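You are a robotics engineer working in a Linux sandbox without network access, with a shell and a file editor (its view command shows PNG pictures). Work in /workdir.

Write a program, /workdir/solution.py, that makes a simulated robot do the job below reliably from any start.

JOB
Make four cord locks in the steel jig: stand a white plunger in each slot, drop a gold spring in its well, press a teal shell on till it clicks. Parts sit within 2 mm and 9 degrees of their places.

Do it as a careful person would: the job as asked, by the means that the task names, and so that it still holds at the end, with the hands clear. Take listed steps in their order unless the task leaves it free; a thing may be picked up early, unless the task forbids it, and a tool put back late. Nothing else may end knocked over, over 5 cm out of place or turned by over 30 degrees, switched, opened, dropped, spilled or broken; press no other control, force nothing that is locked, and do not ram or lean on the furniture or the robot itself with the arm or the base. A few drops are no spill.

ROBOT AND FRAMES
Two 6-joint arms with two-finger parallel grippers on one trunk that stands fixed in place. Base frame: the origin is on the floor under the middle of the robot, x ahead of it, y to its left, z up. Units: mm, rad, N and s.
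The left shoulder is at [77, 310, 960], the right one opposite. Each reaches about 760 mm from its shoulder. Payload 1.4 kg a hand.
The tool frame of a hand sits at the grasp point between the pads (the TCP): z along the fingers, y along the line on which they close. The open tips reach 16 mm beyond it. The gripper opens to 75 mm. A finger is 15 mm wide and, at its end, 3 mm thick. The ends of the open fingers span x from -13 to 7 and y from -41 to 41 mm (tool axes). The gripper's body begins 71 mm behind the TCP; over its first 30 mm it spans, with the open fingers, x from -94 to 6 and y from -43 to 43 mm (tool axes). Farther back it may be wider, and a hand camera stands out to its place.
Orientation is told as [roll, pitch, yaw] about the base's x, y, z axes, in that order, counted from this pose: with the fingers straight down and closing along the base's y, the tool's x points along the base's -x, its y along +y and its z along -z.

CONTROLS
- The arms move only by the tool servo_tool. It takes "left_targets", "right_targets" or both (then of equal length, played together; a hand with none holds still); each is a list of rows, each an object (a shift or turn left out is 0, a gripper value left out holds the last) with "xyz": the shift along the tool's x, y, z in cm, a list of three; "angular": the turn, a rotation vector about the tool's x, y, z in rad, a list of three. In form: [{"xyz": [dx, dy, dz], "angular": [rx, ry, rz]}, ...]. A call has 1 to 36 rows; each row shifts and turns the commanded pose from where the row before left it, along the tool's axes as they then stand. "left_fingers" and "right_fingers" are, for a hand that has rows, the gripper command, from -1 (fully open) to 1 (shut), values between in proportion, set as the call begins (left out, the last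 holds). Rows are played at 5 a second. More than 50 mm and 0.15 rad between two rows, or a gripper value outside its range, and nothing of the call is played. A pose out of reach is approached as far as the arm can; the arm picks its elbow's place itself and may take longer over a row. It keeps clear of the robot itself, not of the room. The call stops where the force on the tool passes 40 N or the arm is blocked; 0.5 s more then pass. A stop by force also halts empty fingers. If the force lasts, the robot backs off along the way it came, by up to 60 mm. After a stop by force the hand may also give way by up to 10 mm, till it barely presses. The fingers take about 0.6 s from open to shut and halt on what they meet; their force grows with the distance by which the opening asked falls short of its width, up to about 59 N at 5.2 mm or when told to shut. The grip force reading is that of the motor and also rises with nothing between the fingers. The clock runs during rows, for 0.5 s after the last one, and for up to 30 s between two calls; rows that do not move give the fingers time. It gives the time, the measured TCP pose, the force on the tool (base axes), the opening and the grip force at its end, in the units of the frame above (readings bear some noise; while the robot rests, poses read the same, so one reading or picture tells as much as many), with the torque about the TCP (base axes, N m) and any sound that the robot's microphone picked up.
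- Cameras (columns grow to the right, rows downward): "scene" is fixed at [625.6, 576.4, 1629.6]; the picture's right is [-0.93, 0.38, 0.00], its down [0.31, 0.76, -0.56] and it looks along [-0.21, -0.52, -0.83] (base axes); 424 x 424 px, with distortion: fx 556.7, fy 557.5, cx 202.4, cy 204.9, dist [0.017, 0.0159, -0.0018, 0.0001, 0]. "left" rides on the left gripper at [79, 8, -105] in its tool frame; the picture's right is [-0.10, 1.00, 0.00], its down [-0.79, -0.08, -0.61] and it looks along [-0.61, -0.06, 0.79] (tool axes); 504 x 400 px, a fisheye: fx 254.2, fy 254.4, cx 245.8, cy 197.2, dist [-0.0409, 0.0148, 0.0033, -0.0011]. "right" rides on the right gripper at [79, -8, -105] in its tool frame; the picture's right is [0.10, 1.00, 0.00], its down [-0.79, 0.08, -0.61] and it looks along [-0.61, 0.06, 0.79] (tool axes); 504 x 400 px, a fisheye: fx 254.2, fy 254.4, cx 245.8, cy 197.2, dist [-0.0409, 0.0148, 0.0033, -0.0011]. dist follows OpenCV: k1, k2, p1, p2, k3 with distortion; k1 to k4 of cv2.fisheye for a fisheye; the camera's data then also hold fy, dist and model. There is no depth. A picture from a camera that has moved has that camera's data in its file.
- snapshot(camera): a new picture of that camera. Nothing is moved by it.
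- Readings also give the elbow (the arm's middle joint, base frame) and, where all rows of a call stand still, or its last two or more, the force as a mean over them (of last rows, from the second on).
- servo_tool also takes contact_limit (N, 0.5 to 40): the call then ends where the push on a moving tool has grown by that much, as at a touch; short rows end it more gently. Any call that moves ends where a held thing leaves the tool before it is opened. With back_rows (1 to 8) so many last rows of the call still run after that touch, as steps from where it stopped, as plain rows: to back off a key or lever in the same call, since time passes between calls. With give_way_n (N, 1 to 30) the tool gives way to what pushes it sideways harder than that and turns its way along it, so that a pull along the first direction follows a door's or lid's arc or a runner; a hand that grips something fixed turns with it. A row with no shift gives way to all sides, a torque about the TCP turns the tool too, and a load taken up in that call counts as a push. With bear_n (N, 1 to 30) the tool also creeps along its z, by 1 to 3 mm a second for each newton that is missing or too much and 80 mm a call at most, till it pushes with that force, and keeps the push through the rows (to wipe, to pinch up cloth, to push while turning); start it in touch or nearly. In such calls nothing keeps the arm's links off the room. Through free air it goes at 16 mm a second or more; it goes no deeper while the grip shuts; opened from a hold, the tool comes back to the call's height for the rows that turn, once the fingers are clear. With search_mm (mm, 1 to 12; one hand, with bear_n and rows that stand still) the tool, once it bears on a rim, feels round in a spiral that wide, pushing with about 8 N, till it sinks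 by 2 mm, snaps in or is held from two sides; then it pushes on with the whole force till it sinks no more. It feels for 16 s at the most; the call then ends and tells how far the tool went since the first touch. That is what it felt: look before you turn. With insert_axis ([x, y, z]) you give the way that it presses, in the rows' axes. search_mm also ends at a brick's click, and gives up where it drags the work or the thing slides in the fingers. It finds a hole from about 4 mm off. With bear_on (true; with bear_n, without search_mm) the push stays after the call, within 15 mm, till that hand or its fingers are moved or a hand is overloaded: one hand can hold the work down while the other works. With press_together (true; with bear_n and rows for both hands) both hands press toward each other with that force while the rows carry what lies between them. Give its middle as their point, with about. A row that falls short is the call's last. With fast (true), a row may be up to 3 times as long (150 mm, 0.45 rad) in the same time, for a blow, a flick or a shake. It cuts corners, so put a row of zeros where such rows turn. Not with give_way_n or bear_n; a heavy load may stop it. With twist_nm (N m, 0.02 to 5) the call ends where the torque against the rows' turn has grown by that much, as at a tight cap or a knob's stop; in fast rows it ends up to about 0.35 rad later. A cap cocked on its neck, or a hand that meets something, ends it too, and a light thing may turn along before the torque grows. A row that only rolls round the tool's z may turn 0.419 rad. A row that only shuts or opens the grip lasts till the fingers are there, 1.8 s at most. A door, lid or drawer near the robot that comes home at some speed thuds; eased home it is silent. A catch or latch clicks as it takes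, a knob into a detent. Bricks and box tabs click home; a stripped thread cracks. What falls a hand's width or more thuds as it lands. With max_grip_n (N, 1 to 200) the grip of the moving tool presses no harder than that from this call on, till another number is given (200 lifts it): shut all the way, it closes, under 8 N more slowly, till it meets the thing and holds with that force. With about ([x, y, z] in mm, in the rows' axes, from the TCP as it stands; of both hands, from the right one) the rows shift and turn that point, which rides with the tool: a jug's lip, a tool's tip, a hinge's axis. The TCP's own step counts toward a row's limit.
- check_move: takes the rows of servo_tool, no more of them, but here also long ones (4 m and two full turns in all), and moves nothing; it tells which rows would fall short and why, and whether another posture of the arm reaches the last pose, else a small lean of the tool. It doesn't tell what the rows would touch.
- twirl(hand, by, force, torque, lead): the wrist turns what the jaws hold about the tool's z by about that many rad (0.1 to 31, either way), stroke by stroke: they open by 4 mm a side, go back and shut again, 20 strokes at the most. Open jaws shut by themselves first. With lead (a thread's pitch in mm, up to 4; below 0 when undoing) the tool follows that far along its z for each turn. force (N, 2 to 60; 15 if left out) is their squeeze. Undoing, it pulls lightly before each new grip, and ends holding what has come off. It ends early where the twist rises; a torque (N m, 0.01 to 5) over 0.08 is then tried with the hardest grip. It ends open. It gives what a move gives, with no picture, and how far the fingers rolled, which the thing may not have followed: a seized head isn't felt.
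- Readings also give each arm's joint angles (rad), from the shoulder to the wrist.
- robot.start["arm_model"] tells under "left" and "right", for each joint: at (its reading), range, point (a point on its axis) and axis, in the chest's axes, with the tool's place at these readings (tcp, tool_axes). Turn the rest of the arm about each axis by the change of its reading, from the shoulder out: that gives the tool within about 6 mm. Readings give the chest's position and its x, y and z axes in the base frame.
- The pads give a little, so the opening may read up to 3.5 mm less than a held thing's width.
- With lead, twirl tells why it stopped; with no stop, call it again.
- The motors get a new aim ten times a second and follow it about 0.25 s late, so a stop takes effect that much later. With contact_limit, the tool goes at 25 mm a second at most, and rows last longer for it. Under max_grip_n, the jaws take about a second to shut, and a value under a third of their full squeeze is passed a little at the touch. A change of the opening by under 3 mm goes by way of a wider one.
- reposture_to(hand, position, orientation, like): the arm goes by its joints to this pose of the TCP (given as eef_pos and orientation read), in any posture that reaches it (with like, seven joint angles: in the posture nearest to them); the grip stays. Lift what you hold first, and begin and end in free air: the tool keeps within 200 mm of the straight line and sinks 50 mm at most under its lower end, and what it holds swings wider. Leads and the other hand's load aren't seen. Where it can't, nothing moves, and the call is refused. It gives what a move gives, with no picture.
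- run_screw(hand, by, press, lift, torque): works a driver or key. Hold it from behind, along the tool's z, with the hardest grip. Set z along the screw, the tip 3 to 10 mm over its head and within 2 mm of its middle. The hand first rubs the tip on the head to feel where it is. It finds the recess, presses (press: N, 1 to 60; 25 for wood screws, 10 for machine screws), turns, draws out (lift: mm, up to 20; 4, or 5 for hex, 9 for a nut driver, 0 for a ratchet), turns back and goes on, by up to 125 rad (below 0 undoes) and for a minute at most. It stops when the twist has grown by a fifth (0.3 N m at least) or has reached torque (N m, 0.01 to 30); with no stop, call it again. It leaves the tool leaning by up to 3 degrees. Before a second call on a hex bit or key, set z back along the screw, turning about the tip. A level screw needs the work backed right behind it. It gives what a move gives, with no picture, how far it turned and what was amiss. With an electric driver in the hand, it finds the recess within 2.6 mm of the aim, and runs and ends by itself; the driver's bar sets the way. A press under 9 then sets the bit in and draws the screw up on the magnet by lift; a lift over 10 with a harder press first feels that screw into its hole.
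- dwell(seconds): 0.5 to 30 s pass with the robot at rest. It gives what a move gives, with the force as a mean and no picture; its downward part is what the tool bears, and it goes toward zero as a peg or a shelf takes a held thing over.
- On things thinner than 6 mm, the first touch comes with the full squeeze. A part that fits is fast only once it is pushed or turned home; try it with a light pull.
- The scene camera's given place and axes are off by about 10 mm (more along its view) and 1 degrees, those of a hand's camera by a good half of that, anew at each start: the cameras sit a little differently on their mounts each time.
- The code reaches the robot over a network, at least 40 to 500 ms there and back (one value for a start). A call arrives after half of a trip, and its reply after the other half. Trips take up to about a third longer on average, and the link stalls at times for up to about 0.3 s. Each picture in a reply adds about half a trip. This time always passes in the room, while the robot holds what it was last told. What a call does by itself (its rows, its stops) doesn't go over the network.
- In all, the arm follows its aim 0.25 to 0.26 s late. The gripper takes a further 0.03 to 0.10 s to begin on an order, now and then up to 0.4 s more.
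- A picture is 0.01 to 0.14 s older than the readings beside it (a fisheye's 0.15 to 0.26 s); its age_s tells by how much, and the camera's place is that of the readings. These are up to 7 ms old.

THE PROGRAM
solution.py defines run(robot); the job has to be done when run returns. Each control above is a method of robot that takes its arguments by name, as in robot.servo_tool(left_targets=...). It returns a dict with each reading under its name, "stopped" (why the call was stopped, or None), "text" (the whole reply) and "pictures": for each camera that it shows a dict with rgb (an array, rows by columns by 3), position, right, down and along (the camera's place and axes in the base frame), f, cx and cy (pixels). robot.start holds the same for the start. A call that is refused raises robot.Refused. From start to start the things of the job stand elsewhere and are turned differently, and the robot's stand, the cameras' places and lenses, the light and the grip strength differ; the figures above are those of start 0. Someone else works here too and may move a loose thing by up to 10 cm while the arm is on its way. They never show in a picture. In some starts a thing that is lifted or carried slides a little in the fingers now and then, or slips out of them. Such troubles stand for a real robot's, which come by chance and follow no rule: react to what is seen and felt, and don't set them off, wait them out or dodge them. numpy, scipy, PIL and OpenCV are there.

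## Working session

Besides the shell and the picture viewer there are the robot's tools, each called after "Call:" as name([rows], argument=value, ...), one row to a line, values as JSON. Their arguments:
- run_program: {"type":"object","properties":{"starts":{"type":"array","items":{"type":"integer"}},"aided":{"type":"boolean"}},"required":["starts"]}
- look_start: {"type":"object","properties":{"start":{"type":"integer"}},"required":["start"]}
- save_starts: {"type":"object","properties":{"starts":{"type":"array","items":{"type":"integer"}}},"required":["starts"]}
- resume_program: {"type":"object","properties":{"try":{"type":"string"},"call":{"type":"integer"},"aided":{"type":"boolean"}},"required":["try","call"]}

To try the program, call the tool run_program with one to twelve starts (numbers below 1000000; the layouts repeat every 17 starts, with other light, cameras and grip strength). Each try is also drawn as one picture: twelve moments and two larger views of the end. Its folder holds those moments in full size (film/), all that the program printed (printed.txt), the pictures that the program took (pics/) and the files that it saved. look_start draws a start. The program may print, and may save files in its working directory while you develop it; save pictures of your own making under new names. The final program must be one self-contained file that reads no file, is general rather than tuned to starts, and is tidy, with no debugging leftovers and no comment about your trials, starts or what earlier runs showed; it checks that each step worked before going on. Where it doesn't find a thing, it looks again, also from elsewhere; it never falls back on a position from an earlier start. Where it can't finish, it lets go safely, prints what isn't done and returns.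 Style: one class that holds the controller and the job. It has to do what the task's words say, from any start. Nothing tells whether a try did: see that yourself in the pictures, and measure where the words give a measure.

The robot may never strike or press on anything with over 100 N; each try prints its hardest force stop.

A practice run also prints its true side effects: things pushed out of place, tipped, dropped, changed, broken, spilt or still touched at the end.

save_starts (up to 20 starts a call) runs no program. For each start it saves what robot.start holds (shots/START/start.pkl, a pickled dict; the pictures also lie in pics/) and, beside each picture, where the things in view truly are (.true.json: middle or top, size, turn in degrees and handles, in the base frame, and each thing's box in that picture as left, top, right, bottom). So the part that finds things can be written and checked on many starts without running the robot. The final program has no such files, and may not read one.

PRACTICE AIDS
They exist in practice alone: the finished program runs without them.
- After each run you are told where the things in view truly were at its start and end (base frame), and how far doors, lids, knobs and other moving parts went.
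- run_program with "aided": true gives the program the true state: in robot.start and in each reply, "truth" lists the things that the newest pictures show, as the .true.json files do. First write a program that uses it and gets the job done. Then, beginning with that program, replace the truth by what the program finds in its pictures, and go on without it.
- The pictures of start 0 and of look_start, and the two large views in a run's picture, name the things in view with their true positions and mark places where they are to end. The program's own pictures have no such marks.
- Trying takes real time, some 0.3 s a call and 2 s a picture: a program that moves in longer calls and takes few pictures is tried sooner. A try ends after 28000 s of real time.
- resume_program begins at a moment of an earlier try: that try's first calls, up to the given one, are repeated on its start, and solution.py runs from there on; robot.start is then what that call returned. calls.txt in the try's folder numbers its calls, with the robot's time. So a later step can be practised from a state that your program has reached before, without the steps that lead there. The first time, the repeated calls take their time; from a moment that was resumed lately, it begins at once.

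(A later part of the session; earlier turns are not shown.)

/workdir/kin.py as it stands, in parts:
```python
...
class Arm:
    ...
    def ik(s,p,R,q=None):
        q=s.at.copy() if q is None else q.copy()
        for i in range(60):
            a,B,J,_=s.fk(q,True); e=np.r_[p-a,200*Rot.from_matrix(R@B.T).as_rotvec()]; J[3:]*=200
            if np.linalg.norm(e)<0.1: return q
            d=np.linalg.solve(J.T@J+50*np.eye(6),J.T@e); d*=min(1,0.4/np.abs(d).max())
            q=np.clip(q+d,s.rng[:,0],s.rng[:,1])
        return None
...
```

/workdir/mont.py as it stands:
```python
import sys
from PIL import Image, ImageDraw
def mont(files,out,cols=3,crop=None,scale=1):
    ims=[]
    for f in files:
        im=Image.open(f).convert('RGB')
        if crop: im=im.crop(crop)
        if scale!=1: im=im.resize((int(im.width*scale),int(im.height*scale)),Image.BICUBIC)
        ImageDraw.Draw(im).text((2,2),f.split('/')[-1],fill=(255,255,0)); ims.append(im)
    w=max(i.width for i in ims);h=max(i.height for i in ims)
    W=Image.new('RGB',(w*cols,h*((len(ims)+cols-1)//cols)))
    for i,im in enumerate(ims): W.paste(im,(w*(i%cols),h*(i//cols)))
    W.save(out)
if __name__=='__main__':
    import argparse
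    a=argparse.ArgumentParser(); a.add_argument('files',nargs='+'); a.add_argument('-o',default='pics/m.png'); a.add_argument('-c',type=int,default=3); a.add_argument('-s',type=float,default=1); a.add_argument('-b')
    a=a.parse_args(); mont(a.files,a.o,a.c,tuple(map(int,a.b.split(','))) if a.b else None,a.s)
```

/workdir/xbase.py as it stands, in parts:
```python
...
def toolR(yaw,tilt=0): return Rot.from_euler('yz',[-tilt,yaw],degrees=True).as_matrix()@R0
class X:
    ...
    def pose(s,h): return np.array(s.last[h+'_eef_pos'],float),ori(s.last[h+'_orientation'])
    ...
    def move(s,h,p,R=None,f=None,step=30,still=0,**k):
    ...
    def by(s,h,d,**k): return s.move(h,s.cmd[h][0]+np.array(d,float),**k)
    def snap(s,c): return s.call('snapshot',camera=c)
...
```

Call:
run_program(starts=[1], aided=true)

```text
start 1: the program ran to its end; ended at 59 s after 59 calls; force stops 0; side effects: none; picture: runs/004_start1/film.png
truly, at the start (base frame, mm): steel jig middle [415.0, 40.0, 750.0], turned -90.0 degrees; white plunger middle [277.0, 245.0, 762.0], turned -84.0 degrees; white plunger middle [283.0, 186.0, 762.0], turned -84.0 degrees; white plunger middle [324.0, 251.0, 762.0], turned -84.0 degrees; white plunger middle [331.0, 191.0, 762.0], turned -84.0 degrees; teal shell middle [447.0, -119.0, 763.0], turned -93.0 degrees; teal shell middle [444.0, -179.0, 763.0], turned -93.0 degrees; teal shell middle [495.0, -122.0, 763.0], turned -93.0 degrees; teal shell middle [492.0, -182.0, 763.0], turned -93.0 degrees; plunger holder middle [304.0, 218.0, 749.0], turned -84.0 degrees; finished teal lock middle [295.0, -120.0, 746.0], turned -78.0 degrees; spring holder middle [361.0, 9.0, 749.0], turned -89.0 degrees; lid middle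 [560.0, 100.0, 799.0], turned 98.0 degrees; shell holder middle [470.0, -150.0, 749.0], turned -93.0 degrees; lidded box for finished locks middle [560.0, 100.0, 770.0], turned 98.0 degrees; ink pad middle [620.0, -200.0, 748.0], turned 90.0 degrees
truly, at the end (base frame, mm): steel jig middle [415.0, 40.0, 750.0], turned -90.0 degrees; white plunger middle [277.0, 252.0, 762.0], turned -83.0 degrees; gold spring middle [360.0, 63.0, 760.0], turned 91.0 degrees; white plunger middle [284.0, 193.0, 762.0], turned -83.0 degrees; gold spring middle [361.0, 27.0, 760.0], turned 161.0 degrees; white plunger middle [325.0, 258.0, 762.0], turned -84.0 degrees; gold spring middle [361.0, -9.0, 760.0], turned -129.0 degrees; white plunger middle [332.0, 198.0, 762.0], turned -83.0 degrees; gold spring middle [362.0, -45.0, 760.0], turned -59.0 degrees; teal shell middle [447.0, -119.0, 763.0], turned -93.0 degrees; teal shell middle [444.0, -179.0, 763.0], turned -93.0 degrees; teal shell middle [495.0, -122.0, 763.0], turned -93.0 degrees; teal shell middle [492.0, -182.0, 763.0], turned -93.0 degrees; plunger holder middle [304.0, 226.0, 749.0], turned -83.0 degrees; lid middle [560.0, 100.0, 799.0], turned 98.0 degrees; lidded box for finished locks middle [560.0, 100.0, 770.0], turned 98.0 degrees
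[0.02, 0.0, 0.03]
left_opening: 0.1
left_grip_force: 44.9
left_joint angles: [0.412, 0.487, 0.0, 2.149, 0.501, 1.546, 0.426]
left_elbow: [191.6, 242.4, 1195.3]
right_eef_pos: [301.0, -159.7, 950.1]
right_orientation: [-0.003, 0.0, -0.007]
right_contact_force: [-0.4, -1.2, -0.2]
right_ft_torque: [-0.01, -0.01, 0.01]
right_opening: 74.9
right_grip_force: 0.0
right_joint angles: [0.459, 0.18, 0.0, 1.749, 1.215, 1.574, 0.466]
right_elbow: [123.1, -268.6, 1219.1]
left joints allow a turn about the tool's z of: [2.618, -1.571]
chest position: [-0.0, 0.1, 959.9]
chest axes: [[1.0, 0.0, 0.0], [0.0, 1.0, 0.0001], [0.0, -0.0001, 1.0]]
[{'name': 'plunger holder', 'centre': [304.0, 225.0, 749.0], 'size': [110.0, 84.0, 18.0], 'yaw': -83.0, 'tilt': 0, 'foot_top_z': [740.0, 758.0]}, {'name': 'spring holder', 'centre': [361.0, 9.0, 749.0], 'size': [140.0, 30.0, 18.0], 'yaw': -89.0, 'tilt': 0, 'foot_top_z': [740.0, 758.0]}]
53 l t 52.4 cmd [304.  154.1 768.1] pos [303.4 158.9 768.6] err [-0.6  4.8  0.5] [ 0.92 -0.4  -0.8 ] F [-1.3, 1.2, 0.8] open 0.1 44.3 
54 l t 53.4 cmd [304.  154.1 808.1] pos [303.1 158.  807.2] err [-0.9  3.9 -0.9] [ 1.03 -0.11 -0.92] F [0.8, -0.3, -1.5] open 0.1 44.1 
55 l t 54.8 cmd [415. 155. 810.] pos [413.7 157.8 811.1] err [-1.3  2.8  1.1] [ 1.03 -0.39 -0.52] F [-2.7, 1.3, 0.6] open 0.1 44.2 
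56 l t 55.8 cmd [415. 155. 768.] pos [413.8 157.9 770. ] err [-1.2  2.9  2. ] [ 1.15 -0.28 -0.52] F [0.3, 0.1, 0.6] open 0.1 44.8 
57 l t 57.6 cmd [415. 125. 768.] pos [414.4 135.8 768.3] err [-0.6 10.8  0.3] [ 2.75 -0.4  -1.38] F [-2.4, 4.3, -0.8] open 0.1 44.9 
time_s: 57.6
left_eef_pos: [414.4, 135.8, 768.3]
left_orientation: [0.023, -0.002, -0.012]
left_contact_force: [-2.4, 4.3, -0.8]
left_ft_torque: [-0.03, -0.01, -0.05]
left_opening: 0.1
left_grip_force: 44.9
left_joint angles: [0.4, 0.834, 0.0, 1.511, 0.803, 1.592, 0.389]
left_elbow: [259.8, 215.1, 1136.8]
right_eef_pos: [301.1, -159.6, 950.1]
right_orientation: [-0.003, 0.0, -0.007]
right_contact_force: [-0.5, -0.4, -0.1]
right_ft_torque: [-0.01, -0.03, 0.0]
right_opening: 74.9
right_grip_force: 0.2
right_joint angles: [0.459, 0.18, 0.0, 1.747, 1.215, 1.574, 0.466]
right_elbow: [123.1, -268.6, 1219.1]
left joints allow a turn about the tool's z of: [2.443, -1.571]
chest position: [-0.0, 0.1, 959.9]
chest axes: [[1.0, 0.0, 0.0], [0.0, 1.0, -0.0001], [0.0, 0.0001, 1.0]]
58 l t 58.6 cmd [415. 150. 818.] pos [414.2 154.1 816.6] err [-0.8  4.1 -1.4] [ 1.72 -0.39 -0.4 ] F [3.4, -1.0, -1.6] open 0.1 45.0
```

```bash
cd /workdir; grep -E "^[0-9]+ [lr] |^\[[0-9]" runs/004_start1/printed.txt | cut -c1-170; ls runs/004_start1/pics; P=runs/004_start1/pics; python3 mont.py $(ls $P/*.png | grep -v 000_) -c 2 -s 1.6
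```

```text
1 l t 1.8 cmd [400. 100. 850.] pos [398.6 100.  850.8] err [-1.4  0.   0.8] [-0.23  0.23  0.12] F [-2.9, 2.5, -0.1] open 0.1 45.1 
2 l t 2.6 cmd [400.4 100.  850. ] pos [400.3  99.5 850.9] err [-0.1 -0.5  0.9] [-0.29 -0.    0.11] F [-0.2, 0.0, 0.5] open 0.1 45.2 
3 l t 3.5 cmd [400.8 100.  850. ] pos [400.6  99.7 850.5] err [-0.2 -0.3  0.5] [-0.29  0.11  0.11] F [-3.6, 1.8, -0.1] open 0.1 44.2 
4 l t 4.2 cmd [401.2 100.  850. ] pos [400.9  99.5 850.6] err [-0.3 -0.5  0.6] [-0.29 -0.    0.11] F [-3.8, 0.4, -1.2] open 0.1 44.7 
5 l t 5.0 cmd [401.6 100.  850. ] pos [400.9  99.5 850.6] err [-0.7 -0.5  0.6] [-0.29 -0.    0.11] F [-2.0, 2.3, 0.7] open 0.1 44.9 
6 l t 5.8 cmd [402. 100. 850.] pos [401.   99.5 850.6] err [-1.  -0.5  0.6] [-0.29 -0.    0.11] F [-2.5, 0.4, -0.7] open 0.1 44.6 
7 l t 6.6 cmd [402.4 100.  850. ] pos [402.4  98.7 850.8] err [ 0.  -1.3  0.8] [-0.4  -0.06  0.11] F [-3.0, 0.9, 0.0] open 0.1 45.2 
8 l t 7.4 cmd [402. 100. 850.] pos [401.9  99.1 850.4] err [-0.1 -0.9  0.4] [-0.4  -0.    0.11] F [1.0, -0.7, -0.1] open 0.1 45.7 
9 l t 8.2 cmd [401.6 100.  850. ] pos [401.9  99.2 850.4] err [ 0.3 -0.8  0.4] [-0.29 -0.    0.11] F [0.0, -0.4, 0.6] open 0.1 45.0 
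10 l t 9.0 cmd [401.2 100.  850. ] pos [402.   99.3 850.3] err [ 0.8 -0.7  0.3] [-0.29 -0.    0.11] F [-0.2, 0.4, -0.1] open 0.1 45.0 
11 l t 9.8 cmd [400.8 100.  850. ] pos [400.8  99.3 849.9] err [ 0.  -0.7 -0.1] [-0.29  0.11  0.11] F [1.3, -0.1, 0.9] open 0.1 44.9 
12 l t 10.5 cmd [400.4 100.  850. ] pos [400.8  99.3 849.9] err [ 0.4 -0.7 -0.1] [-0.29  0.11  0.11] F [0.7, -0.8, 0.5] open 0.1 44.9 
13 l t 11.3 cmd [400. 100. 850.] pos [399.4 100.4 848.9] err [-0.6  0.4 -1.1] [-0.11  0.4   0.06] F [0.1, -0.4, -0.1] open 0.1 44.6 
14 l t 12.1 cmd [399.6 100.  850. ] pos [399.   99.6 848.7] err [-0.6 -0.4 -1.3] [-0.11  0.4   0.  ] F [2.0, -1.3, 0.4] open 0.1 45.1 
15 l t 12.9 cmd [399.2 100.  850. ] pos [399.   99.6 848.7] err [-0.2 -0.4 -1.3] [-0.11  0.4   0.  ] F [2.5, -1.9, -0.3] open 0.1 45.0 
16 l t 13.8 cmd [399.2 100.4 850. ] pos [398.1  99.9 849. ] err [-1.1 -0.5 -1. ] [-0.11  0.29  0.  ] F [1.4, -0.4, -0.5] open 0.1 44.9 
17 l t 14.6 cmd [399.2 100.8 850. ] pos [398.3 101.  848.8] err [-0.9  0.2 -1.2] [-0.11  0.29  0.11] F [0.9, -0.4, -0.4] open 0.1 44.8 
18 l t 15.4 cmd [399.2 101.2 850. ] pos [398.3 101.  848.9] err [-0.9 -0.2 -1.1] [-0.11  0.29  0.11] F [1.4, -0.7, -0.6] open 0.1 44.7 
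19 l t 16.1 cmd [399.2 101.6 850. ] pos [398.4 101.  848.9] err [-0.8 -0.6 -1.1] [-0.11  0.29  0.11] F [1.1, -1.0, -0.7] open 0.1 44.7 
20 l t 16.9 cmd [399.2 102.  850. ] pos [398.1 101.7 849.1] err [-1.1 -0.3 -0.9] [-0.11  0.29  0.11] F [2.0, -2.2, 1.1] open 0.1 45.0 
21 l t 17.7 cmd [399.2 102.4 850. ] pos [398.1 101.8 849.1] err [-1.1 -0.6 -0.9] [-0.11  0.29  0.11] F [2.0, -1.3, 0.3] open 0.1 44.8 
22 l t 18.5 cmd [399.2 102.  850. ] pos [398.  101.6 849.1] err [-1.2 -0.4 -0.9] [-0.11  0.29  0.11] F [2.0, -1.1, 0.1] open 0.1 44.8 
23 l t 19.3 cmd [399.2 101.6 850. ] pos [397.7 100.7 849.1] err [-1.5 -0.9 -0.9] [-0.11  0.29  0.  ] F [-0.5, 0.2, -1.2] open 0.1 45.3 
24 l t 20.1 cmd [399.2 101.2 850. ] pos [397.7 100.7 849.2] err [-1.5 -0.5 -0.8] [-0.11  0.29  0.  ] F [0.4, -0.6, -1.0] open 0.1 45.2 
25 l t 20.9 cmd [399.2 100.8 850. ] pos [397.8 100.7 849.2] err [-1.4 -0.1 -0.8] [-0.11  0.29  0.  ] F [0.0, -0.2, -0.3] open 0.1 44.9 
26 l t 21.7 cmd [399.2 100.4 850. ] pos [397.8 100.7 849.3] err [-1.4  0.3 -0.7] [-0.11  0.29  0.  ] F [-1.0, -0.2, -0.1] open 0.1 44.9 
27 l t 22.4 cmd [399.2 100.  850. ] pos [399.   99.9 849.9] err [-0.2 -0.1 -0.1] [-0.17  0.    0.  ] F [-1.4, 1.6, -0.9] open 0.1 45.0 
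28 l t 23.2 cmd [399.2  99.6 850. ] pos [399.   99.9 850. ] err [-0.2  0.3  0. ] [-0.17  0.    0.  ] F [-1.8, 0.5, -1.1] open 0.1 45.0 
29 l t 24.0 cmd [399.2  99.2 850. ] pos [398.7  99.  850.1] err [-0.5 -0.2  0.1] [-0.17  0.   -0.11] F [-1.4, 1.7, -0.7] open 0.1 45.1 
30 l t 24.8 cmd [399.2  99.2 850.4] pos [398.7  99.  850.1] err [-0.5 -0.2 -0.3] [-0.17  0.   -0.11] F [-1.7, 0.6, -0.4] open 0.1 45.1 
31 l t 25.6 cmd [399.2  99.2 850.8] pos [398.7  99.  850.1] err [-0.5 -0.2 -0.7] [-0.17  0.   -0.11] F [-1.3, 1.1, 0.5] open 0.1 45.0 
32 l t 26.4 cmd [399.2  99.2 851.2] pos [398.6  99.  850.4] err [-0.6 -0.2 -0.8] [-0.17  0.   -0.11] F [0.5, 0.3, -0.6] open 0.1 45.2 
33 l t 27.2 cmd [399.2  99.2 851.6] pos [398.6  99.  850.4] err [-0.6 -0.2 -1.2] [-0.17  0.   -0.11] F [-0.4, -0.3, -0.1] open 0.1 44.7 
34 l t 28.0 cmd [399.2  99.2 852. ] pos [398.5  99.2 851.1] err [-0.7  0.  -0.9] [-0.17  0.11 -0.11] F [-0.7, 0.7, -0.3] open 0.1 44.9 
35 l t 28.7 cmd [399.2  99.2 852.4] pos [398.6  99.2 851.1] err [-0.6  0.  -1.3] [-0.17  0.11 -0.11] F [-0.4, 0.3, -0.4] open 0.1 44.9 
36 l t 29.5 cmd [399.2  99.2 852. ] pos [398.6  99.1 851.2] err [-0.6 -0.1 -0.8] [-0.17  0.   -0.11] F [0.0, -0.3, -0.9] open 0.1 44.9 
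37 l t 30.3 cmd [399.2  99.2 851.6] pos [398.6  99.1 851.2] err [-0.6 -0.1 -0.4] [-0.17  0.   -0.11] F [1.4, -0.9, -0.5] open 0.1 44.9 
38 l t 31.1 cmd [399.2  99.2 851.2] pos [398.5  99.1 850.9] err [-0.7 -0.1 -0.3] [-0.17  0.   -0.11] F [1.7, -0.2, -0.1] open 0.1 45.2 
39 l t 31.9 cmd [399.2  99.2 850.8] pos [399.   99.2 851. ] err [-0.2  0.   0.2] [-0.17  0.   -0.11] F [-2.6, 0.6, -1.2] open 0.1 44.9 
40 l t 32.7 cmd [399.2  99.2 850.4] pos [398.9  99.1 851.1] err [-0.3 -0.1  0.7] [-0.17  0.   -0.11] F [0.3, -0.8, 0.5] open 0.1 45.0 
41 l t 33.5 cmd [399.2  99.2 850. ] pos [398.9  99.1 851.1] err [-0.3 -0.1  1.1] [-0.17  0.   -0.11] F [0.4, 0.4, 1.0] open 0.1 45.0 
42 l t 34.3 cmd [399.2  99.2 849.6] pos [398.5  99.2 850.6] err [-0.7  0.   1. ] [-0.17  0.11 -0.11] F [1.3, -1.0, 0.8] open 0.1 45.2 
43 l t 35.0 cmd [399.2  99.2 849.2] pos [398.6  99.5 850.2] err [-0.6  0.3  1. ] [-0.17  0.11 -0.11] F [-1.6, 0.6, 0.5] open 0.1 44.4 
[398.6, 99.5, 850.2]
45 l t 40.8 cmd [330.  60. 900.] pos [331.   59.5 899.4] err [ 1.  -0.5 -0.6] [0.32 0.   0.33] F [1.9, -0.6, -0.4] open 0.1 45.1 
46 r t 43.0 cmd [380. -10. 860.] pos [380.9 -13.3 861.1] err [ 0.9 -3.3  1.1] [-0.47  0.14 -1.14] F [0.5, -2.8, 0.9] open 74.8 0.0 
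49 r t 45.2 cmd [ 300. -160.  950.] pos [ 300.8 -159.8  949.9] err [ 0.8  0.2 -0.1] [-0.17  0.   -0.4 ] F [-2.4, -1.2, -0.1] open 74.9 0.1 
50 l t 48.4 cmd [304. 140. 850.] pos [303.5 139.1 850.3] err [-0.5 -0.9  0.3] [-0.29 -0.11 -0.29] F [-2.1, 2.0, -1.1] open 0.1 44.8 
51 l t 49.6 cmd [304. 140. 768.] pos [303.8 139.  768.7] err [-0.2 -1.   0.7] [-0.23  0.11 -0.11] F [-0.5, -0.8, 1.4] open 0.1 44.8 
52 l t 51.6 cmd [304. 175. 768.] pos [304.  169.1 768.1] err [ 0.  -5.9  0.1] [-1.43  0.28  0.69] F [1.2, -3.3, 0.1] open 0.1 44.9 
53 l t 52.4 cmd [304.  154.1 768.1] pos [303.4 158.9 768.6] err [-0.6  4.8  0.5] [ 0.92 -0.4  -0.8 ] F [-1.3, 1.2, 0.8] open 0.1 44.3 
54 l t 53.4 cmd [304.  154.1 808.1] pos [303.1 158.  807.2] err [-0.9  3.9 -0.9] [ 1.03 -0.11 -0.92] F [0.8, -0.3, -1.5] open 0.1 44.1 
55 l t 54.8 cmd [415. 155. 810.] pos [413.7 157.8 811.1] err [-1.3  2.8  1.1] [ 1.03 -0.39 -0.52] F [-2.7, 1.3, 0.6] open 0.1 44.2 
56 l t 55.8 cmd [415. 155. 768.] pos [413.8 157.9 770. ] err [-1.2  2.9  2. ] [ 1.15 -0.28 -0.52] F [0.3, 0.1, 0.6] open 0.1 44.8 
57 l t 57.6 cmd [415. 125. 768.] pos [414.4 135.8 768.3] err [-0.6 10.8  0.3] [ 2.75 -0.4  -1.38] F [-2.4, 4.3, -0.8] open 0.1 44.9 
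58 l t 58.6 cmd [415. 150. 818.] pos [414.2 154.1 816.6] err [-0.8  4.1 -1.4] [ 1.72 -0.39 -0.4 ] F [3.4, -1.0, -1.6] open 0.1 45.0 
000_left.json
000_left.png
000_right.json
000_right.png
000_scene.json
000_scene.png
054_right.json
054_right.png
055_left.json
055_left.png
068_left.json
068_left.png
```

View /workdir/pics/m.png

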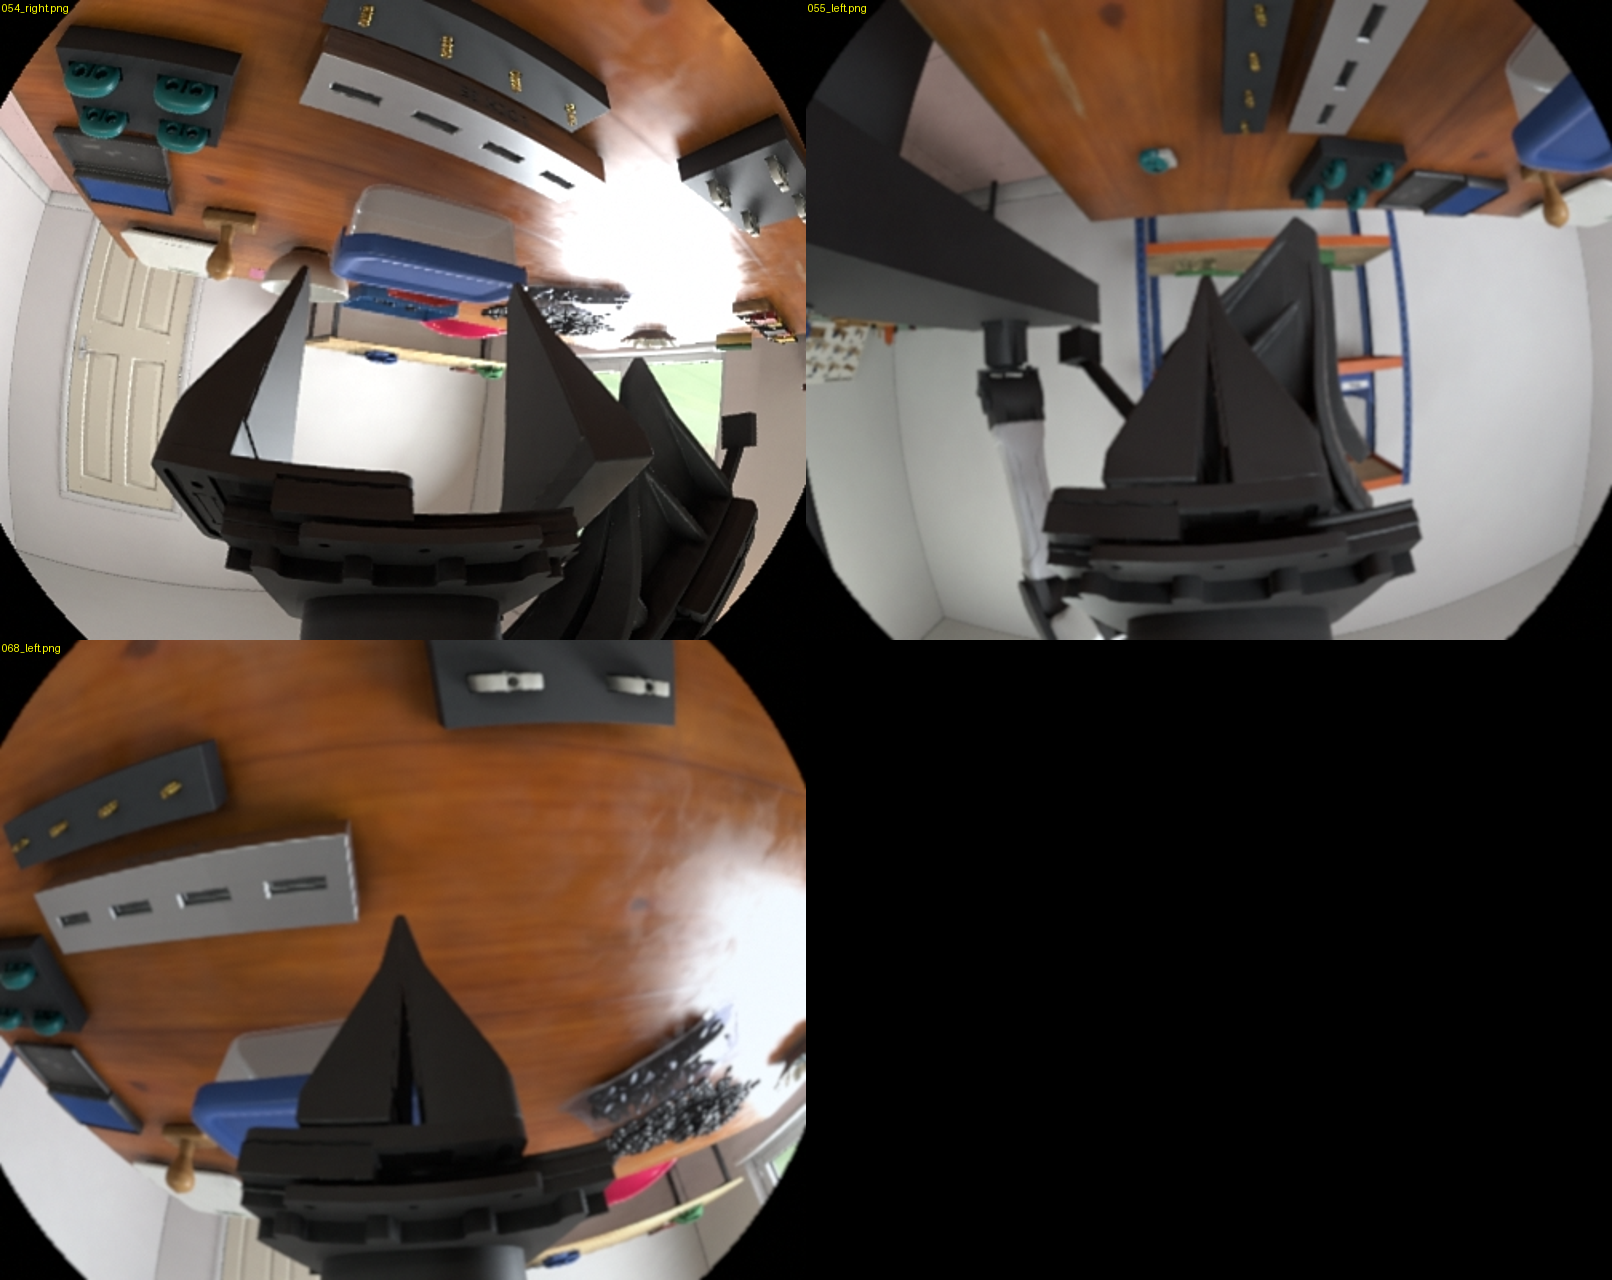

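```bash
cd /workdir; cat > t3.py <<'E'
from kin import *
st=pickle.load(open('shots/1/start.pkl','rb')); a=Arm(st,'left')
for p,R in (([335,-30,985],np.array([[1,0,0],[0,0,1],[0,-1,0.]]).T),([335,-30,985],np.array([[-1,0,0],[0,0,-1],[0,-1,0.]]).T)):
  for q0 in ([0.6,0.3,1.5,0,1.5,1.5],[0.6,0.3,1.5,0,1.5,-1.5]):
    print(a.ik(np.array(p,float),R,np.array(q0)))
E
python3 t3.py
cat xbase.py > solution.py; cat >> solution.py <<'E'
def go(x):
    P=np.array([400,100,850.])
    x.move('left',P,toolR(0),f=1)
    for k in range(8):
        x.move('left',P+[4,4,6]); x.move('left',P+[0,0.15*k,0])
    print('slow')
    for k in range(6):
        x.move('left',P+[4,4,6]); x.move('left',P+[0,0.15*k,0],step=2)
    print('down')
    for k in range(10): x.by('left',[0,0,-2])
    V=[([415,40,850],0,0),([440,40,810],0,0),([415,90,800],0,0),([415,-10,800],0,0),([400,40,800],0,25),([430,40,820],0,-20),
       ([415,20,820],-45,0),([415,0,800],-90,0),([415,40,800],-90,25),([415,-20,820],-90,-20),([415,40,800],-130,0),([415,40,800],50,0)]
    for p,yaw,t in V:
        x.move('left',p,toolR(yaw,t),f=-1,still=2); x.snap('left')
    x.move('left',[415,40,800],toolR(-90,0),f=-1,still=2); x.snap('left')
    x.move('left',[415,84,800],toolR(-90,0),f=-0.6)
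    x.move('left',[415,100,768],toolR(-90,0))
    x.by('left',[0,0,0],f=1,still=5)
    for i in range(5):
        r=x.by('left',[0,8,0],step=4); print([t['centre'] for t in r['truth'] if 'jig' in t['name']])
        if np.linalg.norm(r['left_contact_force'])>20: break
    x.move('left',x.pose('left')[0])
    x.by('left',[0,0,0],f=-0.6,still=5)
    x.by('left',[0,0,60]); x.snap('left')
E
```

```text
None
[ 0.61679584  0.30351644  2.62610709 -1.35879319  0.61694172 -1.57069407]
[ 0.4742952   0.48378366  2.30120886 -1.21414885  0.47436406  1.5708949 ]
[ 0.47429365  0.48387372  2.3012531  -1.21440303  0.47434691  1.57101087]
```

Call:
run_program(starts=[1], aided=true)

```text
start 1: the program ran to its end; ended at 73 s after 77 calls; force stops 2, the hardest at 44 N; side effects: none; picture: runs/005_start1/film.png
truly, at the start (base frame, mm): steel jig middle [415.0, 40.0, 750.0], turned -90.0 degrees; white plunger middle [277.0, 245.0, 762.0], turned -84.0 degrees; white plunger middle [283.0, 186.0, 762.0], turned -84.0 degrees; white plunger middle [324.0, 251.0, 762.0], turned -84.0 degrees; white plunger middle [331.0, 191.0, 762.0], turned -84.0 degrees; teal shell middle [447.0, -119.0, 763.0], turned -93.0 degrees; teal shell middle [444.0, -179.0, 763.0], turned -93.0 degrees; teal shell middle [495.0, -122.0, 763.0], turned -93.0 degrees; teal shell middle [492.0, -182.0, 763.0], turned -93.0 degrees; plunger holder middle [304.0, 218.0, 749.0], turned -84.0 degrees; finished teal lock middle [295.0, -120.0, 746.0], turned -78.0 degrees; spring holder middle [361.0, 9.0, 749.0], turned -89.0 degrees; lid middle [560.0, 100.0, 799.0], turned 98.0 degrees; shell holder middle [470.0, -150.0, 749.0], turned -93.0 degrees; lidded box for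 finished locks middle [560.0, 100.0, 770.0], turned 98.0 degrees; ink pad middle [620.0, -200.0, 748.0], turned 90.0 degrees
truly, at the end (base frame, mm): steel jig middle [426.0, 38.0, 750.0], turned -95.0 degrees; white plunger middle [277.0, 245.0, 762.0], turned -84.0 degrees; gold spring middle [343.0, 71.0, 760.0], turned 98.0 degrees; white plunger middle [283.0, 186.0, 762.0], turned -84.0 degrees; gold spring middle [388.0, 51.0, 742.0], turned 37.0 degrees; white plunger middle [324.0, 251.0, 762.0], turned -84.0 degrees; gold spring middle [390.0, 0.0, 748.0], turned 136.0 degrees; white plunger middle [331.0, 191.0, 762.0], turned -84.0 degrees; teal shell middle [447.0, -119.0, 763.0], turned -93.0 degrees; teal shell middle [444.0, -179.0, 763.0], turned -93.0 degrees; teal shell middle [495.0, -122.0, 763.0], turned -93.0 degrees; teal shell middle [492.0, -182.0, 763.0], turned -93.0 degrees; spring holder middle [351.0, 18.0, 749.0], turned -82.0 degrees; finished teal lock middle [295.0, -120.0, 746.0], turned -78.0 degrees; plunger holder middle [304.0, 218.0, 749.0], turned -84.0 degrees; lid middle [560.0, 100.0, 799.0], turned 98.0 degrees
.091e+02 -4.000e-01  8.081e+02] err [ -5.9  19.6 -11.9] [-15.47  -7.71  -1.16] F [-3.9, 4.4, 1.0] open 75.0 0.0 
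60 l t 57.5 cmd [415.  40. 800.] pos [416.   39.  780.9] err [  1.   -1.  -19.1] [-18.72  -8.2   -0.56] F [-2.8, -3.4, 11.8] open 74.1 0.0 
62 l t 59.0 cmd [415.  40. 800.] pos [404.6  38.4 775.1] err [-10.4  -1.6 -24.9] [-12.64  23.98 151.99] F [-4.2, -6.0, 9.4] open 74.0 0.1 
64 l t 59.9 cmd [415.  40. 800.] pos [404.1  38.  774.8] err [-10.9  -2.  -25.2] [-13.77 -15.52 -65.72] F [-5.4, -3.1, 7.3] open 74.1 0.0 
66 l t 61.4 cmd [415.  84. 800.] pos [402.2  44.6 771.4] err [-12.8 -39.4 -28.6] [-12.75 -13.87 -65.41] F [-6.4, -2.0, 2.1] open 60.5 0.0 
67 l t 62.4 cmd [415. 100. 768.] pos [401.2  45.  767.3] err [-13.8 -55.   -0.7] [-13.34 -11.96 -65.17] F [-1.8, 1.0, 5.5] open 60.5 0.2 stopped in row 2 (left hand): the force on the tool passed its limit at 44 N (the readings are from after the stop); the commanded pose is now the measured one
68 l t 63.4 cmd [415. 100. 768.] pos [394.8  47.1 772.6] err [-20.2 -52.9   4.6] [-13.66 -10.43 -62.84] F [-0.3, 1.6, 0.2] open 22.5 0.1 stopped in row 1 (left hand): the force on the tool passed its limit at 40 N (the readings are from after the stop); the commanded pose is now the measured one
69 l t 64.4 cmd [415. 108. 768.] pos [404.6  47.6 773.3] err [-10.4 -60.4   5.3] [-14.02 -11.42 -62.49] F [-2.2, 1.7, 2.3] open 22.6 0.1 
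[[426.0, 38.0, 750.0]]
70 l t 65.4 cmd [415. 116. 768.] pos [406.4  48.7 772.9] err [ -8.6 -67.3   4.9] [-15.43 -10.44 -62.51] F [-7.0, 1.7, 7.7] open 22.6 0.1 
[[426.0, 38.0, 750.0]]
71 l t 66.4 cmd [415. 124. 768.] pos [407.1  49.7 773.1] err [ -7.9 -74.3   5.1] [-17.    -9.55 -62.67] F [-8.4, 0.9, 10.1] open 22.6 0.3 
[[426.0, 38.0, 750.0]]
72 l t 67.4 cmd [415. 132. 768.] pos [407.7  50.1 772.9] err [ -7.3 -81.9   4.9] [-18.13  -8.52 -62.51] F [-11.3, 1.3, 14.7] open 22.6 0.0 
[[426.0, 38.0, 750.0]]
73 l t 68.2 cmd [415. 140. 768.] pos [407.8  50.1 772.9] err [ -7.2 -89.9   4.9] [-18.15  -8.5  -62.63] F [-10.8, 0.7, 15.4] open 22.6 0.1 
[[426.0, 38.0, 750.0]]
74 l t 69.5 cmd [407.8  50.1 772.9] pos [341.9  24.  780.8] err [-65.9 -26.1   7.9] [-14.16 -11.47 -62.69] F [1.0, -0.5, -0.8] open 22.5 0.1 
75 l t 71.5 cmd [407.8  50.1 772.9] pos [344.6  20.7 782.9] err [-63.2 -29.4  10. ] [-14.37 -12.61 -62.65] F [1.5, -0.3, 0.0] open 59.4 0.2 
76 l t 72.5 cmd [407.8  50.1 832.9] pos [339.9  41.6 837.7] err [-67.9  -8.5   4.8] [-13.94 -11.9  -62.03] F [-0.4, -0.6, -2.1] open 59.9 0.1
```

```bash
cd /workdir; cat runs/005_start1/printed.txt | cut -c1-260 | head -62; python3 -c "
import pickle
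L=pickle.load(open('runs/005_start1/log.pkl','rb'))
for i,(n,k,r) in enumerate(L):
    if 48<=i<=66 and n=='servo_tool': print(i,r['left_joint angles'],r['text'][:300] if not r['text'].startswith('time') else '', [l for l in r['text'].split('\n') if not l.startswith(('left','right','chest','time'))])
"
```

```text
1 l t 1.8 cmd [400. 100. 850.] pos [398.8 100.3 851. ] err [-1.2  0.3  1. ] [-0.29  0.11  0.11] F [-1.9, 1.8, 0.4] open 0.1 45.1 
2 l t 2.6 cmd [404. 104. 856.] pos [404.5 102.8 856. ] err [ 0.5 -1.2  0. ] [-0.4  -0.17  0.11] F [-2.3, 1.0, -0.2] open 0.1 45.2 
3 l t 3.5 cmd [400. 100. 850.] pos [400.6 100.5 851.7] err [0.6 0.5 1.7] [-0.29  0.   -0.29] F [0.0, 0.8, 1.0] open 0.1 44.5 
4 l t 4.4 cmd [404. 104. 856.] pos [403.6 103.1 856.2] err [-0.4 -0.9  0.2] [-0.11 -0.23 -0.11] F [-3.3, 2.0, -0.5] open 0.1 45.6 
5 l t 5.2 cmd [400.   100.15 850.  ] pos [399.5 100.  851.4] err [-0.5 -0.2  1.4] [ 0.    0.   -0.23] F [-0.8, 1.5, 0.0] open 0.1 44.3 
6 l t 6.0 cmd [404. 104. 856.] pos [403.8 102.6 856.6] err [-0.2 -1.4  0.6] [-0.11 -0.11  0.11] F [-2.5, 1.2, 0.1] open 0.1 45.3 
7 l t 6.7 cmd [400.  100.3 850. ] pos [399.6 100.4 851. ] err [-0.4  0.1  1. ] [ 0.    0.11 -0.23] F [0.9, -0.5, 1.6] open 0.1 45.0 
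8 l t 7.5 cmd [404. 104. 856.] pos [403.8 103.1 855.9] err [-0.2 -0.9 -0.1] [-0.11 -0.11  0.11] F [-2.9, 0.7, -2.6] open 0.1 44.4 
9 l t 8.3 cmd [400.   100.45 850.  ] pos [400.2 100.9 850.5] err [0.2 0.5 0.5] [ 0.    0.11 -0.17] F [-0.2, 1.3, 0.4] open 0.1 44.8 
10 l t 9.1 cmd [404. 104. 856.] pos [403.8 102.6 855.5] err [-0.2 -1.4 -0.5] [-0.11 -0.11  0.11] F [-3.2, 1.7, -0.3] open 0.1 45.1 
11 l t 9.9 cmd [400.  100.6 850. ] pos [400.2 100.7 851.1] err [0.2 0.1 1.1] [ 0.    0.   -0.23] F [0.1, -0.1, 1.4] open 0.1 45.1 
12 l t 10.7 cmd [404. 104. 856.] pos [404.1 102.6 855.5] err [ 0.1 -1.4 -0.5] [-0.11 -0.11  0.11] F [-2.5, 0.9, -0.8] open 0.1 44.6 
13 l t 11.5 cmd [400.   100.75 850.  ] pos [400.2 101.  850.7] err [0.2 0.2 0.7] [ 0.    0.11 -0.23] F [-0.3, 0.1, 0.7] open 0.1 44.9 
14 l t 12.2 cmd [404. 104. 856.] pos [403.2 102.4 855.5] err [-0.8 -1.6 -0.5] [-0.11 -0.    0.11] F [-1.7, 0.7, -0.2] open 0.1 44.5 
15 l t 13.0 cmd [400.  100.9 850. ] pos [399.6 100.8 850.5] err [-0.4 -0.1  0.5] [ 0.    0.06 -0.23] F [0.0, -0.5, 0.6] open 0.1 44.5 
16 l t 13.8 cmd [404. 104. 856.] pos [403.9 102.3 856. ] err [-0.1 -1.7  0. ] [-0.11 -0.11  0.11] F [-2.0, 0.9, 0.2] open 0.1 45.3 
17 l t 14.6 cmd [400.   101.05 850.  ] pos [399.8 101.8 850.5] err [-0.2  0.8  0.5] [ 0.11  0.23 -0.11] F [1.3, -0.7, 0.2] open 0.1 44.9 
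slow
18 l t 15.4 cmd [404. 104. 856.] pos [403.5 103.3 855.9] err [-0.5 -0.7 -0.1] [0.   0.   0.11] F [-2.7, 1.5, -0.7] open 0.1 44.9 
19 l t 17.0 cmd [400. 100. 850.] pos [399.5 100.8 850.8] err [-0.5  0.8  0.8] [ 0.11  0.23 -0.17] F [-3.1, 1.5, -0.8] open 0.1 44.9 
20 l t 17.8 cmd [404. 104. 856.] pos [403.2 103.5 855.6] err [-0.8 -0.5 -0.4] [0.   0.   0.11] F [-0.8, 0.7, -0.9] open 0.1 44.2 
21 l t 19.4 cmd [400.   100.15 850.  ] pos [400.   99.9 851.4] err [ 0.  -0.2  1.4] [ 0.    0.11 -0.23] F [0.6, 0.7, 1.0] open 0.1 45.1 
22 l t 20.2 cmd [404. 104. 856.] pos [403.9 102.6 855.8] err [-0.1 -1.4 -0.2] [-0.11 -0.11  0.11] F [-2.7, 1.0, 0.0] open 0.1 45.1 
23 l t 21.8 cmd [400.  100.3 850. ] pos [399.5 100.3 850.9] err [-0.5  0.   0.9] [ 0.    0.17 -0.17] F [1.0, -0.7, 0.9] open 0.1 45.2 
24 l t 22.6 cmd [404. 104. 856.] pos [404.2 102.9 855.8] err [ 0.2 -1.1 -0.2] [-0.11 -0.11  0.11] F [-0.2, 0.8, -0.1] open 0.1 44.8 
25 l t 24.1 cmd [400.   100.45 850.  ] pos [399.8 100.6 850.8] err [-0.2  0.1  0.8] [ 0.    0.17 -0.17] F [0.2, 0.3, 0.4] open 0.1 44.8 
26 l t 24.9 cmd [404. 104. 856.] pos [404.2 102.6 855.7] err [ 0.2 -1.4 -0.3] [-0.11 -0.06  0.11] F [-2.5, 1.0, 0.2] open 0.1 44.9 
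27 l t 26.3 cmd [400.  100.6 850. ] pos [400.3 100.  852.1] err [ 0.3 -0.6  2.1] [ 0.    0.11 -0.23] F [0.3, 0.2, 1.4] open 0.1 44.5 
28 l t 27.1 cmd [404. 104. 856.] pos [404.  103.  856.2] err [ 0.  -1.   0.2] [-0.11 -0.    0.11] F [-1.0, 0.2, 0.3] open 0.1 45.1 
29 l t 28.5 cmd [400.   100.75 850.  ] pos [399.3 100.9 850.1] err [-0.7  0.2  0.1] [ 0.12  0.23 -0.23] F [1.5, -1.1, -0.1] open 0.1 44.7 
down
30 l t 29.3 cmd [400.   100.75 848.  ] pos [400.2 100.4 849.4] err [ 0.2 -0.3  1.4] [ 0.    0.11 -0.23] F [-0.1, 0.5, 1.8] open 0.1 45.1 
31 l t 30.1 cmd [400.   100.75 846.  ] pos [399.5 100.5 847.2] err [-0.5 -0.2  1.2] [ 0.    0.11 -0.23] F [-0.3, 0.1, 1.3] open 0.1 44.8 
32 l t 30.9 cmd [400.   100.75 844.  ] pos [399.4 100.6 845.7] err [-0.6 -0.2  1.7] [ 0.    0.   -0.23] F [0.5, 0.4, 1.1] open 0.1 44.5 
33 l t 31.6 cmd [400.   100.75 842.  ] pos [400.4 100.  843.4] err [ 0.4 -0.8  1.4] [ 0.    0.   -0.23] F [-0.2, 0.7, 0.4] open 0.1 44.7 
34 l t 32.4 cmd [400.   100.75 840.  ] pos [400.5 100.4 841.7] err [ 0.5 -0.3  1.7] [-0.11  0.   -0.23] F [0.4, 0.3, 0.7] open 0.1 44.7 
35 l t 33.2 cmd [400.   100.75 838.  ] pos [399.4 100.8 839. ] err [-0.6  0.   1. ] [ 0.    0.23 -0.23] F [-2.4, 1.9, 1.1] open 0.1 44.8 
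36 l t 34.0 cmd [400.   100.75 836.  ] pos [399.8 100.6 837.2] err [-0.2 -0.2  1.2] [ 0.    0.11 -0.23] F [1.7, -0.9, 1.1] open 0.1 44.6 
37 l t 34.8 cmd [400.   100.75 834.  ] pos [399.3 100.6 835. ] err [-0.7 -0.2  1. ] [ 0.    0.11 -0.23] F [-0.7, 1.2, 0.4] open 0.1 44.8 
38 l t 35.6 cmd [400.   100.75 832.  ] pos [400.  100.6 833.4] err [ 0.  -0.2  1.4] [ 0.    0.   -0.11] F [0.2, 0.6, 0.7] open 0.1 44.8 
39 l t 36.4 cmd [400.   100.75 830.  ] pos [400.  100.8 831.8] err [0.  0.  1.8] [ 0.    0.   -0.11] F [-0.7, 0.0, 0.3] open 0.1 44.8 
40 l t 38.0 cmd [415.  40. 850.] pos [415.1  40.2 850.1] err [0.1 0.2 0.1] [-0.29 -0.29 -0.12] F [-3.3, 2.4, -0.3] open 75.0 0.1 
42 l t 39.5 cmd [440.  40. 810.] pos [440.   39.2 811.2] err [ 0.  -0.8  1.2] [-0.17 -0.06  0.23] F [-5.1, 2.3, 0.5] open 75.0 0.1 
44 l t 41.0 cmd [415.  90. 800.] pos [414.   90.1 798.7] err [-1.   0.1 -1.3] [0.11 0.29 0.23] F [3.4, -1.7, -0.8] open 75.0 0.0 
46 l t 42.9 cmd [415. -10. 800.] pos [415.1 -10.6 801.1] err [ 0.1 -0.6  1.1] [-0.4  -0.17 -0.4 ] F [-3.0, 2.9, 0.3] open 75.0 0.1 
48 l t 44.8 cmd [400.  40. 800.] pos [399.   39.2 798.3] err [-1.  -0.8 -1.7] [-0.16  0.48  0.21] F [2.0, -0.9, -0.7] open 75.0 0.1 
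50 l t 46.7 cmd [430.  40. 820.] pos [423.2  40.7 817.4] err [-6.8  0.7 -2.6] [-0.09 -8.03  0.32] F [-2.3, 1.9, 2.0] open 75.0 0.1 
52 l t 49.2 cmd [415.  20. 820.] pos [406.5  20.9 812.8] err [-8.5  0.9 -7.2] [-0.11 -7.49  0.44] F [3.6, -2.0, -0.3] open 75.0 0.1 
54 l t 51.5 cmd [415.   0. 800.] pos [410.   -0.  795.1] err [-5.  -0.  -4.9] [-0.26 -7.68  0.47] F [-2.9, 2.6, 0.4] open 75.0 0.1 
56 l t 53.4 cmd [415.  40. 800.] pos [409.5  41.3 792.5] err [-5.5  1.3 -7.5] [ 0.2  -7.65  0.26] F [2.2, -1.6, -1.1] open 75.0 0.1 
58 l t 55.2 cmd [415. -20. 820.] pos [ 4.091e+02 -4.000e-01  8.081e+02] err [ -5.9  19.6 -11.9] [-15.47  -7.71  -1.16] F [-3.9, 4.4, 1.0] open 75.0 0.0 
60 l t 57.5 cmd [415.  40. 800.] pos [416.   39.  780.9] err [  1.   -1.  -19.1] [-18.72  -8.2   -0.56] F [-2.8, -3.4, 11.8] open 74.1 0.0 
62 l t 59.0 cmd [415.  40. 800.] pos [404.6  38.4 775.1] err [-10.4  -1.6 -24.9] [-12.64  23.98 151.99] F [-4.2, -6.0, 9.4] open 74.0 0.1 
64 l t 59.9 cmd [415.  40. 800.] pos [404.1  38.  774.8] err [-10.9  -2.  -25.2] [-13.77 -15.52 -65.72] F [-5.4, -3.1, 7.3] open 74.1 0.0 
66 l t 61.4 cmd [415.  84. 800.] pos [402.2  44.6 771.4] err [-12.8 -39.4 -28.6] [-12.75 -13.87 -65.41] F [-6.4, -2.0, 2.1] open 60.5 0.0 
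67 l t 62.4 cmd [415. 100. 768.] pos [401.2  45.  767.3] err [-13.8 -55.   -0.7] [-13.34 -11.96 -65.17] F [-1.8, 1.0, 5.5] open 60.5 0.2 stopped in row 2 (left hand): the force on the tool passed its limit at 44 N (the readings are from after the stop); the co
68 l t 63.4 cmd [415. 100. 768.] pos [394.8  47.1 772.6] err [-20.2 -52.9   4.6] [-13.66 -10.43 -62.84] F [-0.3, 1.6, 0.2] open 22.5 0.1 stopped in row 1 (left hand): the force on the tool passed its limit at 40 N (the readings are from after the stop); the co
69 l t 64.4 cmd [415. 108. 768.] pos [404.6  47.6 773.3] err [-10.4 -60.4   5.3] [-14.02 -11.42 -62.49] F [-2.2, 1.7, 2.3] open 22.6 0.1 
[[426.0, 38.0, 750.0]]
70 l t 65.4 cmd [415. 116. 768.] pos [406.4  48.7 772.9] err [ -8.6 -67.3   4.9] [-15.43 -10.44 -62.51] F [-7.0, 1.7, 7.7] open 22.6 0.1 
[[426.0, 38.0, 750.0]]
71 l t 66.4 cmd [415. 124. 768.] pos [407.1  49.7 773.1] err [ -7.9 -74.3   5.1] [-17.    -9.55 -62.67] F [-8.4, 0.9, 10.1] open 22.6 0.3 
48 [0.698, 0.606, 0.0, 1.792, 0.408, 1.84, 0.658]  []
50 [0.531, 1.271, 0.0, 0.518, 1.532, 1.463, 0.525]  []
52 [0.716, 0.876, 0.0, 1.229, 0.935, 1.655, -0.066]  []
54 [0.808, 0.922, 0.0, 1.236, 0.888, 1.665, -0.761]  []
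56 [0.611, 0.599, 0.0, 1.84, 0.34, 1.293, -0.935]  []
58 [0.829, 0.974, 0.0, 1.101, 1.033, 1.724, -0.74]  []
60 [0.668, 0.609, 0.0, 1.902, 0.312, 1.405, -1.583]  []
62 [0.66, 0.581, 0.0, 1.997, 0.284, 1.365, -2.033]  []
64 [0.663, 0.583, 0.0, 1.998, 0.284, 1.368, -2.039]  []
66 [0.658, 0.588, 0.0, 1.993, 0.311, 1.382, -2.039]  []
```

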